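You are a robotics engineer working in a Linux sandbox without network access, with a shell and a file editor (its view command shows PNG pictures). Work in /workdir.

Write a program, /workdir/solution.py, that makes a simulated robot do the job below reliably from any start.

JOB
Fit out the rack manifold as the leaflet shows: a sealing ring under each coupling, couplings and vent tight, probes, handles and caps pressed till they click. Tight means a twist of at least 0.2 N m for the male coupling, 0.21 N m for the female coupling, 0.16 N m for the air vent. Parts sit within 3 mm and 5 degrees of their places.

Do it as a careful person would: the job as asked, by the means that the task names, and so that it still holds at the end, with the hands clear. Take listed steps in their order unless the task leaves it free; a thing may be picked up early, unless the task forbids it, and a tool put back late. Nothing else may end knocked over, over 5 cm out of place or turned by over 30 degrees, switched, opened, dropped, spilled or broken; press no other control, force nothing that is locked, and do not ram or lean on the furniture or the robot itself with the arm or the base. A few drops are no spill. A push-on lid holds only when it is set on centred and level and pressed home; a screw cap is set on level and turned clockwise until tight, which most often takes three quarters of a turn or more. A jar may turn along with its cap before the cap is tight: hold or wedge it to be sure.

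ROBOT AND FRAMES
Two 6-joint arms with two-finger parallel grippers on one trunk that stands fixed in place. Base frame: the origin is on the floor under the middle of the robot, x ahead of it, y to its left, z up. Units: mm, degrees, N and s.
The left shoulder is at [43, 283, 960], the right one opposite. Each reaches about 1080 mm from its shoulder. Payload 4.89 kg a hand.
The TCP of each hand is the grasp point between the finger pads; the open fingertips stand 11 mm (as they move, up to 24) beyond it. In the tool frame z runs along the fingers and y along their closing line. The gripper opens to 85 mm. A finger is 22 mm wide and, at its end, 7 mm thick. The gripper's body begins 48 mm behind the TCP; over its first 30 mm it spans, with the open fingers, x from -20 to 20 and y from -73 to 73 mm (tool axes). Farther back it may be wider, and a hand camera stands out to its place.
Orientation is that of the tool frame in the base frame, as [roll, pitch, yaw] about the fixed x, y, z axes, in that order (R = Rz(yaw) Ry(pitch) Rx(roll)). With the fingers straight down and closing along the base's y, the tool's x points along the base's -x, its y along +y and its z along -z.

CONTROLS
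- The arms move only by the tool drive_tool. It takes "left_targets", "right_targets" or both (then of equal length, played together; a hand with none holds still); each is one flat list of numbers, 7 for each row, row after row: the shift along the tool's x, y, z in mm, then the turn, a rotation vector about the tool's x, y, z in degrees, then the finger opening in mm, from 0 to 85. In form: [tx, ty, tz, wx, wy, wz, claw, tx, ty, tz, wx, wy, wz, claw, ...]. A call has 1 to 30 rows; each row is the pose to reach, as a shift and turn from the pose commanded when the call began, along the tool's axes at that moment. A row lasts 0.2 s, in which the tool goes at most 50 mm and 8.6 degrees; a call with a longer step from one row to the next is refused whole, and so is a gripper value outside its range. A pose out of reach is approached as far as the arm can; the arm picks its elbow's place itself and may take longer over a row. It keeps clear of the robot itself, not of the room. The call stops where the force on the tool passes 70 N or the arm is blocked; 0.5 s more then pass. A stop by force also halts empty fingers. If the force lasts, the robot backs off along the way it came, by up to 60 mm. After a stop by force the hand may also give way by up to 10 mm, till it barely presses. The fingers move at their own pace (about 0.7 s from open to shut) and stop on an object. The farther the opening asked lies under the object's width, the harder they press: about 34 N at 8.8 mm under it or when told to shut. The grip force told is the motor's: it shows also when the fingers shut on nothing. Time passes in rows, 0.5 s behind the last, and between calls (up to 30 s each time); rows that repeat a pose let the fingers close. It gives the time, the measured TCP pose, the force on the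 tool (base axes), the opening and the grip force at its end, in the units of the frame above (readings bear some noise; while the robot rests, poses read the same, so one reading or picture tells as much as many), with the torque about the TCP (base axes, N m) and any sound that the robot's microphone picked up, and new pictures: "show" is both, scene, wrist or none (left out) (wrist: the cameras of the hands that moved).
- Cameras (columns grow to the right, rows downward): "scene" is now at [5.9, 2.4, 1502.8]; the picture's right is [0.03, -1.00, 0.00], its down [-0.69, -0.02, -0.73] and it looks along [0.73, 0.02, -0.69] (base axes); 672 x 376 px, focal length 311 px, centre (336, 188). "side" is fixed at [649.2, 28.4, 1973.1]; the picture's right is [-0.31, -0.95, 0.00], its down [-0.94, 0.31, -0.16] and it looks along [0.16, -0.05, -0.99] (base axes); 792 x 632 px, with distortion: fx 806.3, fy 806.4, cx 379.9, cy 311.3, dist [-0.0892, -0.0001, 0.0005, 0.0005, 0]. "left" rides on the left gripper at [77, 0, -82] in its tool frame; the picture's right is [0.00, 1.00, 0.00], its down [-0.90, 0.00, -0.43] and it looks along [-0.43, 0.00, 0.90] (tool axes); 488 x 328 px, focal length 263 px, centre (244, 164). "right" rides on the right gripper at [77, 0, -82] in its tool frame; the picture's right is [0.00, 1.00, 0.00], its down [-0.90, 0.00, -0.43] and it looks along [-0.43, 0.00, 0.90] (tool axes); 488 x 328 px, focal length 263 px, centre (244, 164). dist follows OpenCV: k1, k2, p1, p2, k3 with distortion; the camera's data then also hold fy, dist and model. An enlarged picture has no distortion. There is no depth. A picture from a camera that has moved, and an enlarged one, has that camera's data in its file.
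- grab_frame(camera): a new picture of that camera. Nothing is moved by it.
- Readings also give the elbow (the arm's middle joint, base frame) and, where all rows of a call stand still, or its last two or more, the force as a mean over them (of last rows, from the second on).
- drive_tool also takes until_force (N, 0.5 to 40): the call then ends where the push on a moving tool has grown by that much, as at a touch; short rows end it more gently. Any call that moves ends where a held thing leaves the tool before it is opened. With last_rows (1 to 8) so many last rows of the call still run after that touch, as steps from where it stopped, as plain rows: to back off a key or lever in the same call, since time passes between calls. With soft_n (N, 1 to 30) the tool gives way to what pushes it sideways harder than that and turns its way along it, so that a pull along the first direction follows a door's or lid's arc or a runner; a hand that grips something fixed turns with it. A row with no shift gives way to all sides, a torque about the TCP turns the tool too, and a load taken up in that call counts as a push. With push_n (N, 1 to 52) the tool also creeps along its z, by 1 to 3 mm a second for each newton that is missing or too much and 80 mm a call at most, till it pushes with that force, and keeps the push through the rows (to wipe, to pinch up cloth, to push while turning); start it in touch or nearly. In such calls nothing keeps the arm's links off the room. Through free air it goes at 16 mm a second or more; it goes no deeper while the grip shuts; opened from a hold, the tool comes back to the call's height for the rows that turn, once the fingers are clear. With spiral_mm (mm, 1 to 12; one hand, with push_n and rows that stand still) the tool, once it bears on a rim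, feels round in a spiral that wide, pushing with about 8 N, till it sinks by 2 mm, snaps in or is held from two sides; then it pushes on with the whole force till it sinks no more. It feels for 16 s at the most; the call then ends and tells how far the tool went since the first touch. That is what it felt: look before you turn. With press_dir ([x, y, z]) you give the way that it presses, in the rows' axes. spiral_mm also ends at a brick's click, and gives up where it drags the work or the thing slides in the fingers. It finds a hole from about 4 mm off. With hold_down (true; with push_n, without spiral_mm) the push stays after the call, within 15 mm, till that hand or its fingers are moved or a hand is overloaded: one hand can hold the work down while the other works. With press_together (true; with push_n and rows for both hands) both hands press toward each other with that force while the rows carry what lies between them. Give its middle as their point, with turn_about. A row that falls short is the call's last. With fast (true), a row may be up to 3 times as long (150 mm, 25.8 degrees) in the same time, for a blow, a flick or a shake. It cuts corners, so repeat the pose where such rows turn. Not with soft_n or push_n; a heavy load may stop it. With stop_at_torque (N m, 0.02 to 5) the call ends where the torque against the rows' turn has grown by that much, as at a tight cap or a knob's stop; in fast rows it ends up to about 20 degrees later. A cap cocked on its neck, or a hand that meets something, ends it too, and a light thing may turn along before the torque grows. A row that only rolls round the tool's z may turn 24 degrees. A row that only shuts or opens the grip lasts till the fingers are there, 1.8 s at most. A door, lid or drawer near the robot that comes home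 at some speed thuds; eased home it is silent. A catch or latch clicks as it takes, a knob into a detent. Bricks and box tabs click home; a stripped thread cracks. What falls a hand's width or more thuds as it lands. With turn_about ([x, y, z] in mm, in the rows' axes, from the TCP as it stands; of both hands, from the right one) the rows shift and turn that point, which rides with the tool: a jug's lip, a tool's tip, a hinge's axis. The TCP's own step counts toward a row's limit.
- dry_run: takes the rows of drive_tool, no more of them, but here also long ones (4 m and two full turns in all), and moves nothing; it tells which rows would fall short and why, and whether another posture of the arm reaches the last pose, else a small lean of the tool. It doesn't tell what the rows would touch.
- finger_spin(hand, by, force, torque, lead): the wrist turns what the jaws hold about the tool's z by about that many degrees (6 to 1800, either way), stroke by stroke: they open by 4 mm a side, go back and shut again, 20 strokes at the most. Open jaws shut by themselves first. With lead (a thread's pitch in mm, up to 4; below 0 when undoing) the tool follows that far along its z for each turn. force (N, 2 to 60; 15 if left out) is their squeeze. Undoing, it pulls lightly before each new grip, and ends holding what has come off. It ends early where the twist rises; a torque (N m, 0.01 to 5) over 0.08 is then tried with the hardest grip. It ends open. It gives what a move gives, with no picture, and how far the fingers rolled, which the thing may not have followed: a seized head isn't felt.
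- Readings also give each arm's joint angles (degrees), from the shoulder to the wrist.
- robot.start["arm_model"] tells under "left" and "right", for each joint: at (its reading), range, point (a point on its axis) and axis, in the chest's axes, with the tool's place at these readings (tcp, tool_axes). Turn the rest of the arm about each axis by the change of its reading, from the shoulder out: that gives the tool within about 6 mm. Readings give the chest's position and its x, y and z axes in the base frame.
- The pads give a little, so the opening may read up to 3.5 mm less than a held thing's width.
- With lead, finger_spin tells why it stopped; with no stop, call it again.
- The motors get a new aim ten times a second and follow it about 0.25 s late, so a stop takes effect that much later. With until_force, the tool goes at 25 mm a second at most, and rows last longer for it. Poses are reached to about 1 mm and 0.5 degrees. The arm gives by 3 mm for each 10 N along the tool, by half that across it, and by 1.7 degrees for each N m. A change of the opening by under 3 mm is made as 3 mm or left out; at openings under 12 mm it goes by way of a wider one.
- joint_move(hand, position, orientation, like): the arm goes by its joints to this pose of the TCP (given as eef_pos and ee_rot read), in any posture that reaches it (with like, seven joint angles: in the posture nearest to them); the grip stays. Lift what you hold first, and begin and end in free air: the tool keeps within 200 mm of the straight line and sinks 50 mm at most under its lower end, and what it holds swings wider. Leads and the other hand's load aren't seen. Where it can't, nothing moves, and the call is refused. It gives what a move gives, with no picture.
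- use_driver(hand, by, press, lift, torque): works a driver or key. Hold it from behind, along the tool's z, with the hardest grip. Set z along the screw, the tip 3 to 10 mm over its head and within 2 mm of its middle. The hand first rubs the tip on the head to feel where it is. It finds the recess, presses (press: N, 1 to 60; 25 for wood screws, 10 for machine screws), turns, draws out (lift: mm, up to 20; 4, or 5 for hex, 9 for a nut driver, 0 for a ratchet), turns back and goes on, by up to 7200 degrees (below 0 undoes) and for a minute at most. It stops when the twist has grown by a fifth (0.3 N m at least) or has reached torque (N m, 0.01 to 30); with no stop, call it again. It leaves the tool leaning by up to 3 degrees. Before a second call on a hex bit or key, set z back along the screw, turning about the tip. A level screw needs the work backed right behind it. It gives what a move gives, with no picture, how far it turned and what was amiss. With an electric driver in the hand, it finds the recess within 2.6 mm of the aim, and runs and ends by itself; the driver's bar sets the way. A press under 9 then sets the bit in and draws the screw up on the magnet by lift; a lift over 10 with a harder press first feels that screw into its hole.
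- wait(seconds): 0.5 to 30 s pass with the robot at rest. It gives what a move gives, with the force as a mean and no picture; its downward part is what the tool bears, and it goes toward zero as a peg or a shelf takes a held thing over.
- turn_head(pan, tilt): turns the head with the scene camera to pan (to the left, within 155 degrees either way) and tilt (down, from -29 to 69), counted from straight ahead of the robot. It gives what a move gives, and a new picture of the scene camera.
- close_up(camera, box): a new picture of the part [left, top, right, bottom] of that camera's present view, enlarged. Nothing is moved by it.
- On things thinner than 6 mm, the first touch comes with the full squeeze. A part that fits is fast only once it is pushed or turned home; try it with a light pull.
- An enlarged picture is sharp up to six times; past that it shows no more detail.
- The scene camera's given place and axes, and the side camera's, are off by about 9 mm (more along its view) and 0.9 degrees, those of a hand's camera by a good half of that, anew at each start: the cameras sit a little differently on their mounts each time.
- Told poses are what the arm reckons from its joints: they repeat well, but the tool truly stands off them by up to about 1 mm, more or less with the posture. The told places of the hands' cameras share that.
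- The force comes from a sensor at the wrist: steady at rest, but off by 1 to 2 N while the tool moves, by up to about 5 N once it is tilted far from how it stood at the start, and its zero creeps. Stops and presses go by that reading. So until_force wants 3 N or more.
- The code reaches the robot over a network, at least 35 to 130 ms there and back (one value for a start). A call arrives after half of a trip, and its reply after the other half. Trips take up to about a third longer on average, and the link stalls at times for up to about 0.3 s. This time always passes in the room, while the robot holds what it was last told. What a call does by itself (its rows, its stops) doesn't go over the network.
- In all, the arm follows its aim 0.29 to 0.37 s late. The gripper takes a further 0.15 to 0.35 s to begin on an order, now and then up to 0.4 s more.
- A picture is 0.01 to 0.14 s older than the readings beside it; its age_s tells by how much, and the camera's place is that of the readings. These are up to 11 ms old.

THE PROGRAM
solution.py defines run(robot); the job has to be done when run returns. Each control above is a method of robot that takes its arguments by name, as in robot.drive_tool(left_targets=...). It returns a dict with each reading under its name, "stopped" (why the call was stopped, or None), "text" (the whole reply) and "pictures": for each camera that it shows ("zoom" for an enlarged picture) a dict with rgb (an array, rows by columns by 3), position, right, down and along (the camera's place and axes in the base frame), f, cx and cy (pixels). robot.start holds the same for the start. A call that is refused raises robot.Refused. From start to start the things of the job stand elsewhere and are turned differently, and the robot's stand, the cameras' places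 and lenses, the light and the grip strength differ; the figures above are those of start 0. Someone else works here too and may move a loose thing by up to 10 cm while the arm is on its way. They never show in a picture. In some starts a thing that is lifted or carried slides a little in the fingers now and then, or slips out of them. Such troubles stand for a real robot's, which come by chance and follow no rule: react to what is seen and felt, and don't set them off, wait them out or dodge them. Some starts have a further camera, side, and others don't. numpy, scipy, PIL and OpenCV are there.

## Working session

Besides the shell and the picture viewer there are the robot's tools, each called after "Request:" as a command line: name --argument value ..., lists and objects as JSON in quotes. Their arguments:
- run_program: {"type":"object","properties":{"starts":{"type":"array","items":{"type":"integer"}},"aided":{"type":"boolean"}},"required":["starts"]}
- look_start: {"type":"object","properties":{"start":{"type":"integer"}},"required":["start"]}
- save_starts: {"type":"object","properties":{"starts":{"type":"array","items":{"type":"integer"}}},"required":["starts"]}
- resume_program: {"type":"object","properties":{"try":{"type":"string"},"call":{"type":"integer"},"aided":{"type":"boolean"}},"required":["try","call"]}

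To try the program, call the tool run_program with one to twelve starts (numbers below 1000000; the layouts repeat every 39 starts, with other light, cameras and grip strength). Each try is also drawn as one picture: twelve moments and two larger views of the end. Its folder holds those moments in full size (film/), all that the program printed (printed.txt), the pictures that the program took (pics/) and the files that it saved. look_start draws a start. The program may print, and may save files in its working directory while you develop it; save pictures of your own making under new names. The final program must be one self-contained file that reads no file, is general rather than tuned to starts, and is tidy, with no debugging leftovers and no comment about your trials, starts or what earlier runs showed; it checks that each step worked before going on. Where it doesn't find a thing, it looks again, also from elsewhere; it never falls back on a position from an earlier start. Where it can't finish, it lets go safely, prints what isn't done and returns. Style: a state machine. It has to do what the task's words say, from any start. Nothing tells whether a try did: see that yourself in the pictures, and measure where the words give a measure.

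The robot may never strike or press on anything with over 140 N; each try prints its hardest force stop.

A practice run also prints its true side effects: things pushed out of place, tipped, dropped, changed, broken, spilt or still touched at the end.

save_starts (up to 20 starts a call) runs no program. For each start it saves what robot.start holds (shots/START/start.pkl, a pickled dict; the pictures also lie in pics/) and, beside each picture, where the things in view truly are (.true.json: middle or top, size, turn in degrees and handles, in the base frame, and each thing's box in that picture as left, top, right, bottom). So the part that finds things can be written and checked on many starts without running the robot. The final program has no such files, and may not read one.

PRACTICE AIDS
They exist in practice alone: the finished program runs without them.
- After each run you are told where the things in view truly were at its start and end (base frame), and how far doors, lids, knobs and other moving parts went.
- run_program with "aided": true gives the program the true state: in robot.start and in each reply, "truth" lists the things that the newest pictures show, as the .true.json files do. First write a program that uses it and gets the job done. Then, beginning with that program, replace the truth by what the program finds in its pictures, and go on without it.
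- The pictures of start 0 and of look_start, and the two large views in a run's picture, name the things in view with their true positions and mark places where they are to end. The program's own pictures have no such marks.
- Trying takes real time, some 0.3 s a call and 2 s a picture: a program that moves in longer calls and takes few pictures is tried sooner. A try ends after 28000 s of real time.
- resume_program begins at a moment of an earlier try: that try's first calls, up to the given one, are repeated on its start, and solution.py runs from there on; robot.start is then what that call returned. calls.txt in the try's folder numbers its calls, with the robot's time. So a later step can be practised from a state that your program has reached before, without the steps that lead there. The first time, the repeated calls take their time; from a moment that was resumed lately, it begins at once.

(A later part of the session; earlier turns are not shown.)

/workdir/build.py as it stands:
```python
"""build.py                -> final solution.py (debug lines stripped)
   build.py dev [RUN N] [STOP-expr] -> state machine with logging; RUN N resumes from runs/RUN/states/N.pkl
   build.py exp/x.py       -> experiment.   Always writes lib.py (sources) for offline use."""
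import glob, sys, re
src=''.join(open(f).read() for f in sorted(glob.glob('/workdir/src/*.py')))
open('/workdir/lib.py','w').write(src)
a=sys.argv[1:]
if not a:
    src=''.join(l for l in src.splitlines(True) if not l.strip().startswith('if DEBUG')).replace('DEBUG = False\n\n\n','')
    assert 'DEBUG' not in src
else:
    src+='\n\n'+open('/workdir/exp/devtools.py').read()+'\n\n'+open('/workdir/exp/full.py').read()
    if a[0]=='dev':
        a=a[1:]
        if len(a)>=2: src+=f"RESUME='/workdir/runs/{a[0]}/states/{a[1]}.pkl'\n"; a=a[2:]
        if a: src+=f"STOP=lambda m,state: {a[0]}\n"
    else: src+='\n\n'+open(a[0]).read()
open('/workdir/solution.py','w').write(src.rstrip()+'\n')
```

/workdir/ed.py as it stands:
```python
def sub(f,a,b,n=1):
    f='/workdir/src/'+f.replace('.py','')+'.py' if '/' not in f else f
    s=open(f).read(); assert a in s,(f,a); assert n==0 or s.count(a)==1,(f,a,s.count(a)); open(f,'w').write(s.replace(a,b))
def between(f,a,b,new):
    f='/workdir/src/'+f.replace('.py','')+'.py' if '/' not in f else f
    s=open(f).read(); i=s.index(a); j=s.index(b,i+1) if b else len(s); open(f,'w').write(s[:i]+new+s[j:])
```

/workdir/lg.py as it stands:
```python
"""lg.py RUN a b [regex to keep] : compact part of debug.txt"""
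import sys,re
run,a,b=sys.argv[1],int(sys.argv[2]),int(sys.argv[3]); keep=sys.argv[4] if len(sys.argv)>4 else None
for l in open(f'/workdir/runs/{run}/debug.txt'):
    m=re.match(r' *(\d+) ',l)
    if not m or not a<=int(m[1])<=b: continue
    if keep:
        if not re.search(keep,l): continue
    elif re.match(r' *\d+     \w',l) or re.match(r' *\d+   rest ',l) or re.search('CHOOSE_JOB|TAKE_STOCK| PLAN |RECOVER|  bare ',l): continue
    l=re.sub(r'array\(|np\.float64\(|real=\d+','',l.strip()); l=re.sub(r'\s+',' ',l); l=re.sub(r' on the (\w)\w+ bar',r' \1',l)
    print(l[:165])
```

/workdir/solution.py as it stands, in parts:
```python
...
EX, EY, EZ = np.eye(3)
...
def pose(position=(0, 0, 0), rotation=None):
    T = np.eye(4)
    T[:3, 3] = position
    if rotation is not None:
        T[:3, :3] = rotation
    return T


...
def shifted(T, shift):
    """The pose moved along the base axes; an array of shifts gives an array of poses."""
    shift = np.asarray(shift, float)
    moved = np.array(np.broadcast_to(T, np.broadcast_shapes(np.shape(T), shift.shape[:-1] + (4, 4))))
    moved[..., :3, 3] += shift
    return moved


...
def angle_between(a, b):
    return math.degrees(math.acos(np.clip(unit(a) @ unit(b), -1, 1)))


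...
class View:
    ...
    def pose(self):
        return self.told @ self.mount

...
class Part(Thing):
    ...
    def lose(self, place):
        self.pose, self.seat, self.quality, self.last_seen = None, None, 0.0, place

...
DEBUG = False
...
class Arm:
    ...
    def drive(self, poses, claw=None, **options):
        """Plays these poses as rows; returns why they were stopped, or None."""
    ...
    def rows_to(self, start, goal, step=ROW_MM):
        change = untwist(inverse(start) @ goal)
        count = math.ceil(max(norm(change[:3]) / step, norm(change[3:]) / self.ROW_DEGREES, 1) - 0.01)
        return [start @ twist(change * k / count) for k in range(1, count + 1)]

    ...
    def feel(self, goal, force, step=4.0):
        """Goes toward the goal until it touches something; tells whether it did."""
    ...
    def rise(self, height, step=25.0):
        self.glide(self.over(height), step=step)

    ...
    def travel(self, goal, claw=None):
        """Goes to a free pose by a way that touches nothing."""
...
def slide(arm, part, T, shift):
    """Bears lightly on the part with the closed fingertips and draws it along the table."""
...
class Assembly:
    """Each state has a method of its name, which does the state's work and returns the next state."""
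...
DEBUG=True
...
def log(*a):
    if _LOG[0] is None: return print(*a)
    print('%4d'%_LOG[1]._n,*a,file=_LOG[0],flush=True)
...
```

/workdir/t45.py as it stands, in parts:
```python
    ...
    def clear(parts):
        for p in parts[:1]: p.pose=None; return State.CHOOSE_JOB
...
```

```bash
cd /workdir && cat > e_tmp.py <<'EOF'
from ed import *
between('l_handling', 'def slide(arm', 'def abandon', '''def slide(arm, part, T, shift):
    """Bears lightly on the part with the closed fingertips and draws it along the table."""
    arm.travel(shifted(T, 30 * EZ), 0)
    arm.feel(T, 4, 3.0)
    if DEBUG: log('  slide', part.name, arm.pose[:3, 3] - T[:3, 3], shift, 'tilt %.0f' % angle_between(T[:3, 2], -EZ), arm.force)
    rows = [arm.aim] * 5 + arm.rows_to(arm.aim, shifted(arm.aim, shift), 2.5)
    arm.drive(rows, push_n=7, press_dir=(-arm.aim[2, :3]).tolist())
    if DEBUG: log('  slid', arm.pose[:3, 3] - T[:3, 3], arm.force)
    part.lose(part.middle + (arm.pose - T)[:3, 3] * (1, 1, 0))
    part.failed_closings.clear()
    arm.rise(30)


''')
EOF
python3 e_tmp.py && python3 build.py dev 042_start103 428 "all(j.done for j in m.jobs[:3])" && cat >> solution.py <<'EOF'
_cm=Assembly.choose_move; _n=[0]
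def _forced(self):
    _n[0]+=1
    return False if _n[0]==1 else _cm(self)
Assembly.choose_move=_forced
EOF
python3 -m py_compile solution.py && echo ok
```

```text
ok
```

Request:
resume_program --try "042_start103" --call 428

```text
start 103: the program ran to its end; ended at 655 s after 101 calls; force stops 0; side effects: none; picture: runs/049_start103/film.png
truly, at the start (base frame, mm): rack manifold middle [790.0, 17.0, 777.0], turned -90.0 degrees; small sealing ring middle [724.0, 239.0, 761.0], turned -89.0 degrees; large sealing ring middle [723.0, 294.0, 761.0], turned -89.0 degrees; small sealing ring middle [786.0, 241.0, 761.0], turned -89.0 degrees; large sealing ring middle [785.0, 296.0, 761.0], turned -89.0 degrees; male coupling middle [659.0, 70.0, 752.0], turned 16.0 degrees; small dust cap middle [951.0, -153.0, 750.0], turned -123.0 degrees; female coupling middle [672.0, -157.0, 754.0], turned -33.0 degrees; large dust cap middle [905.0, -335.0, 754.0], turned 18.0 degrees; temperature probe middle [905.0, 45.0, 749.0], turned 49.0 degrees; valve handle middle [932.0, 252.0, 747.0], turned -31.0 degrees; male coupling middle [796.0, -389.0, 752.0], turned 168.0 degrees; small dust cap middle [934.0, -15.0, 750.0], turned 144.0 degrees; female coupling middle [839.0, -181.0, 761.0], turned 90.0 degrees; large dust cap middle [602.0, -211.0, 747.0], turned -77.0 degrees; temperature probe middle [729.0, 414.0, 749.0], turned -176.0 degrees
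truly, at the end (base frame, mm): 
left: ['orange large ring on the supply bar', 'red male coupling on the return bar', 'blue male coupling on the supply bar'] setbacks 1
```

```bash
cd /workdir && python3 lg.py 049_start103 420 560 | cut -c1-160 | head -40
```

```text
432 SPOT_MANIFOLD left t=524 
432 LOCATE left orange large ring r t=524 
438 located orange large ring ([957.71, 21.08, 741.52]), [0., 0., 1.]), 0.91)
438 SLIDE_PART left t=532 
440 slide orange large ring [-0.15 0.04 -0.4 ] [-37.59 13.68 0. ] tilt 24 [-1.1 -1. -0.1]
441 slid [-35.85 13.44 -3.2 ] [ 3.2 -3.2 6.8]
444 SEARCH left t=546 
454 identify [924.23 32.13 746.12] [('orange large ring', 0.93), 1.0))]
454 LOCATE left orange large ring r t=555 
460 located orange large ring ([924.32, 31.32, 741.52]), [ 0., -0., 1.]), 0.88)
460 moves left False None 9.6
460 MOVE_PART left t=559 
462 pre-grasp orange large ring q 0.94 seen 1.00 moved 0.5 turn 0.0
465 support drop 1.9 error 0.6
468 grip orange large ring width 22.4 of 29 force 0.0 tilt 12 cost 9.6 patch on pad [-8.89 -0. -0.52] miss [-0.16 0.57 0.25]
470 SETBACK MOVE_PART orange large ring r | the fingers did not close on the orange large ring
470 LOCATE left orange large ring r t=575 
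478 gone orange large ring [924.08 31.76 742.14] q 0.00 was 0.88
478 identify [947.45 -20.57 746.12] [('orange large ring', 0.95), 1.0))]
478 located orange large ring ([947.35, -21.84, 741.52]), [-0., -0., 1.]), 0.95)
478 moves left False None 12.1
478 MOVE_PART left t=579 
480 pre-grasp orange large ring q 0.81 seen 1.00 moved 0.2 turn 0.0
483 support drop 1.7 error 0.3
489 grip orange large ring width 28.4 of 29 force 20.1 tilt 22 cost 12.1 patch on pad [ 8.92 0. -0.19] miss [-0.42 -0.2 0.35]
492 in hand orange large ring q 0.86 near 0.92 far 0.92 shift 0.2 [-0.44 0.14 0.88] axis [ 0.17 0.15 -0.07]
494 in hand orange large ring q 0.81 near 0.87 far 0.87 shift 0.2 [-0.56 0.09 1.04] axis [ 0.17 -0.24 -0.07]
496 set down orange large ring True dz -2.5 F [1.9 1.9 0.6] tilt 22 [ 480.56 -139.78 768.86]
499 LOCATE left orange large ring r t=613 
505 located orange large ring ([721.67, 294.31, 761.52]), [0., 0., 1.]), 0.79)
505 FIT left t=620 
507 place orange large ring r [0.03 0.13 0. ] q 0.90
509 pre-grasp orange large ring q 0.93 seen 1.00 moved 0.5 turn 0.0
512 support drop 10.5 error 0.0
514 grip orange large ring width 28.8 of 29 force 18.4 tilt 0 cost 0.4 patch on pad [ 0. 0. -2.4] miss [0.32 0.04 0.2 ]
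517 in hand orange large ring q 0.73 near 0.90 far 0.90 shift 0.4 [-0.13 0.16 -0.42] axis [-0. 0. 0.]
519 in hand orange large ring q 0.74 near 0.85 far 0.86 shift 0.4 [ 0.12 0.08 -0.73] axis [ 0. 0. -0.]
524 lowered orange large ring r [ 0.37 -0.79 -0.35]
527 CHECK_RING left t=653 
529 place orange large ring r [0.08 0.07 0. ] q 0.75
```

```bash
cd /workdir && rm -rf exp/src_050 && cp -r src exp/src_050 && python3 build.py && python3 -m py_compile solution.py && wc -l solution.py && awk 'length>120' solution.py | wc -l && grep -c DEBUG solution.py; grep -n "open(\|pickle\|truth\|log(\|keep(" solution.py; python3 namecheck.py | grep -v "unused local" | head -20; grep -n "#" solution.py | grep -v -- "-----" | head -40; sed -n 1,40p solution.py
```

```text
2941 solution.py
0
0
678:            logs = np.log(view.colours)
730:    light = np.log(cv2.GaussianBlur(view.colours.mean(2), (0, 0), max(0.14 * scale, 0.8)))
746:        offsets, strength = find_edges(np.log(view.colours), pixels, normals, max(near * scale, 1.2))
undefined self in top
unused globals []
unused methods ['calibrate', 'check_home', 'check_ring', 'choose_job', 'feel_place', 'feel_seat', 'feel_table', 'finish', 'fit', 'locate', 'move_part', 'plan', 'recover', 'screw', 'search', 'shift_manifold', 'slide_part', 'spot_manifold', 'survey']
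unknown attrs ['ALL_SETBACKS', 'JOB_MOVES', 'JOB_SETBACKS', 'JOB_TRIES', 'ROWS', 'ROW_DEGREES', 'ROW_MM']
unused attrs []
24:# Geometry. Poses are 4 x 4 matrices, lengths are in mm, angles in degrees.
115:# Arm kinematics
182:# Pictures
302:# Shapes. A part's z runs from the end that goes down to the end that stays up.
506:# Fitting shapes to pictures
755:# The parts and their places on the manifold
913:# What is known of the table and the things on it
1146:# The robot's arms and cameras
1514:# Finding the manifold, calibrating the hand cameras on it, and surveying the table
1789:# Planning how to take a part and where to set it down
2110:# Taking parts and setting them down
2263:# Working on the manifold
2522:# The state machine
"""Fits out the rack manifold: sealing rings, couplings, air vent, probes, handles and dust caps, in that order.

The hand cameras are calibrated on the manifold, and the parts are found by fitting their shapes to the pictures.
Each part is stood up if need be, put into its place, screwed tight or pressed till it clicks, and then checked.
The class Assembly at the end of the file is the state machine that does this.
"""

import collections
import copy
import enum
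import functools
import itertools
import math
from dataclasses import dataclass

import cv2
import numpy as np
from scipy import ndimage
from scipy.optimize import least_squares
from scipy.spatial import ConvexHull, cKDTree
from scipy.spatial.transform import Rotation

# ---------------------------------------------------------------------------
# Geometry. Poses are 4 x 4 matrices, lengths are in mm, angles in degrees.
# ---------------------------------------------------------------------------

EX, EY, EZ = np.eye(3)


def unit(v):
    v = np.asarray(v, float)
    return v / np.maximum(np.linalg.norm(v, axis=-1, keepdims=True), 1e-12)


def norm(v):
    return np.linalg.norm(v, axis=-1)


def turn(axis, degrees):
    return Rotation.from_rotvec(unit(axis) * math.radians(degrees)).as_matrix()
```

Request:
run_program --starts '[200,201]'

```text
start 200: the program ran to its end; ended at 2262 s after 1233 calls; force stops 0; side effects: none; picture: runs/050_start200/film.png
truly, at the start (base frame, mm): rack manifold middle [790.0, -33.0, 777.0], turned -90.0 degrees; small sealing ring middle [700.0, 193.0, 761.0], turned -77.0 degrees; large sealing ring middle [688.0, 247.0, 761.0], turned -77.0 degrees; small sealing ring middle [760.0, 207.0, 761.0], turned -77.0 degrees; large sealing ring middle [748.0, 261.0, 761.0], turned -77.0 degrees; male coupling middle [668.0, -81.0, 752.0], turned -4.0 degrees; small dust cap middle [662.0, -212.0, 750.0], turned 44.0 degrees; female coupling middle [925.0, -399.0, 754.0], turned 110.0 degrees; large dust cap middle [802.0, -461.0, 747.0], turned 11.0 degrees; temperature probe middle [986.0, -136.0, 749.0], turned -166.0 degrees; valve handle middle [784.0, 147.0, 747.0], turned -178.0 degrees; male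 coupling middle [706.0, -257.0, 762.0], turned -111.0 degrees; small dust cap middle [595.0, -306.0, 750.0], turned 43.0 degrees; female coupling middle [850.0, -257.0, 764.0], turned 143.0 degrees; large dust cap middle [914.0, -169.0, 747.0], turned -136.0 degrees; temperature probe middle [960.0, 104.0, 749.0], turned -103.0 degrees
truly, at the end (base frame, mm): rack manifold middle [790.0, -33.0, 777.0], turned -90.0 degrees; small sealing ring middle [747.0, -5.0, 806.0], turned -90.0 degrees; large sealing ring middle [747.0, -70.0, 806.0], turned -51.0 degrees; small sealing ring middle [832.0, -5.0, 806.0], turned -51.0 degrees; large sealing ring middle [832.0, -70.0, 806.0], turned 158.0 degrees; male coupling middle [748.0, -5.0, 825.0], turned 45.0 degrees; small dust cap middle [748.0, -5.0, 848.0], turned 23.0 degrees; female coupling middle [748.0, -70.0, 827.0], turned 69.0 degrees; large dust cap middle [748.0, -70.0, 855.0], turned 112.0 degrees; temperature probe middle [832.0, -120.0, 822.0], turned 179.0 degrees; valve handle middle [748.0, 72.0, 812.0], turned -90.0 degrees; male coupling middle [832.0, -5.0, 825.0], turned -113.0 degrees; small dust cap middle [832.0, -5.0, 848.0], turned -5.0 degrees; female coupling middle [832.0, -70.0, 827.0], turned 110.0 degrees; large dust cap middle [832.0, -70.0, 855.0], turned -106.0 degrees; temperature probe middle [748.0, -120.0, 822.0], turned 145.0 degrees
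Fitted: the green small ring on the return bar.
Setback: the left arm was stopped: stopped in row 8 (left hand): the held thing left the tool; the commanded pose is now the measured one.
Fitted: the green small ring on the supply bar.
Fitted: the orange large ring on the return bar.
Fitted: the orange large ring on the supply bar.
Fitted: the red male coupling on the return bar.
Fitted: the blue male coupling on the supply bar.
Fitted: the red female coupling on the return bar.
Fitted: the blue female coupling on the supply bar.
Setback: the right arm was stopped: stopped in row 5 (right hand): the held thing left the tool; the commanded pose is now the measured one.
Fitted: the brass air vent on the return bar.
Fitted: the white probe on the return bar.
Fitted: the white probe on the supply bar.
Fitted: the red handle on the return bar.
Fitted: the blue handle on the supply bar.
Fitted: the red small cap on the return bar.
Fitted: the blue small cap on the supply bar.
Fitted: the red large cap on the return bar.
Fitted: the blue large cap on the supply bar.
The manifold is fitted out.

start 201: the program ran to its end; ended at 2373 s after 1319 calls; force stops 0; side effects: none; picture: runs/050_start201/film.png
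truly, at the start (base frame, mm): rack manifold middle [813.0, 44.0, 777.0], turned -22.0 degrees; small sealing ring middle [775.0, 312.0, 761.0], turned -96.0 degrees; large sealing ring middle [781.0, 366.0, 761.0], turned -96.0 degrees; small sealing ring middle [837.0, 305.0, 761.0], turned -96.0 degrees; large sealing ring middle [842.0, 360.0, 761.0], turned -96.0 degrees; male coupling middle [929.0, -142.0, 762.0], turned 125.0 degrees; small dust cap middle [874.0, -127.0, 750.0], turned 10.0 degrees; female coupling middle [824.0, -107.0, 755.0], turned 60.0 degrees; large dust cap middle [590.0, -249.0, 747.0], turned 99.0 degrees; temperature probe middle [783.0, 212.0, 749.0], turned -117.0 degrees; valve handle middle [829.0, 462.0, 747.0], turned 177.0 degrees; male coupling middle [789.0, -293.0, 762.0], turned -51.0 degrees; small dust cap middle [807.0, -359.0, 750.0], turned 84.0 degrees; female coupling middle [981.0, -307.0, 754.0], turned -21.0 degrees; large dust cap middle [700.0, -292.0, 747.0], turned -100.0 degrees; temperature probe middle [688.0, 314.0, 749.0], turned 71.0 degrees
truly, at the end (base frame, mm): rack manifold middle [728.0, 106.0, 777.0], turned -21.0 degrees; small sealing ring middle [717.0, 155.0, 806.0], turned -134.0 degrees; large sealing ring middle [778.0, 132.0, 806.0], turned -88.0 degrees; small sealing ring middle [686.0, 76.0, 806.0], turned -134.0 degrees; large sealing ring middle [747.0, 53.0, 806.0], turned -141.0 degrees; male coupling middle [686.0, 77.0, 825.0], turned -53.0 degrees; small dust cap middle [686.0, 77.0, 849.0], turned 62.0 degrees; female coupling middle [747.0, 53.0, 827.0], turned 134.0 degrees; large dust cap middle [747.0, 53.0, 855.0], turned -178.0 degrees; temperature probe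 middle [794.0, 35.0, 822.0], turned 68.0 degrees; valve handle middle [614.0, 104.0, 812.0], turned 159.0 degrees; male coupling middle [717.0, 155.0, 825.0], turned 121.0 degrees; small dust cap middle [717.0, 155.0, 848.0], turned 138.0 degrees; female coupling middle [777.0, 131.0, 827.0], turned 14.0 degrees; large dust cap middle [777.0, 131.0, 855.0], turned 23.0 degrees; temperature probe middle [824.0, 113.0, 822.0], turned 59.0 degrees
Fitted: the green small ring on the return bar.
Fitted: the green small ring on the supply bar.
Fitted: the orange large ring on the return bar.
Fitted: the orange large ring on the supply bar.
Setback: the red male coupling is not where it was.
Fitted: the red male coupling on the return bar.
Fitted: the blue male coupling on the supply bar.
Fitted: the red female coupling on the return bar.
Fitted: the blue female coupling on the supply bar.
Fitted: the brass air vent on the return bar.
Fitted: the white probe on the return bar.
Fitted: the white probe on the supply bar.
Fitted: the red handle on the return bar.
Fitted: the blue handle on the supply bar.
Fitted: the red small cap on the return bar.
Fitted: the blue small cap on the supply bar.
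Fitted: the red large cap on the return bar.
Fitted: the blue large cap on the supply bar.
The manifold is fitted out.
```

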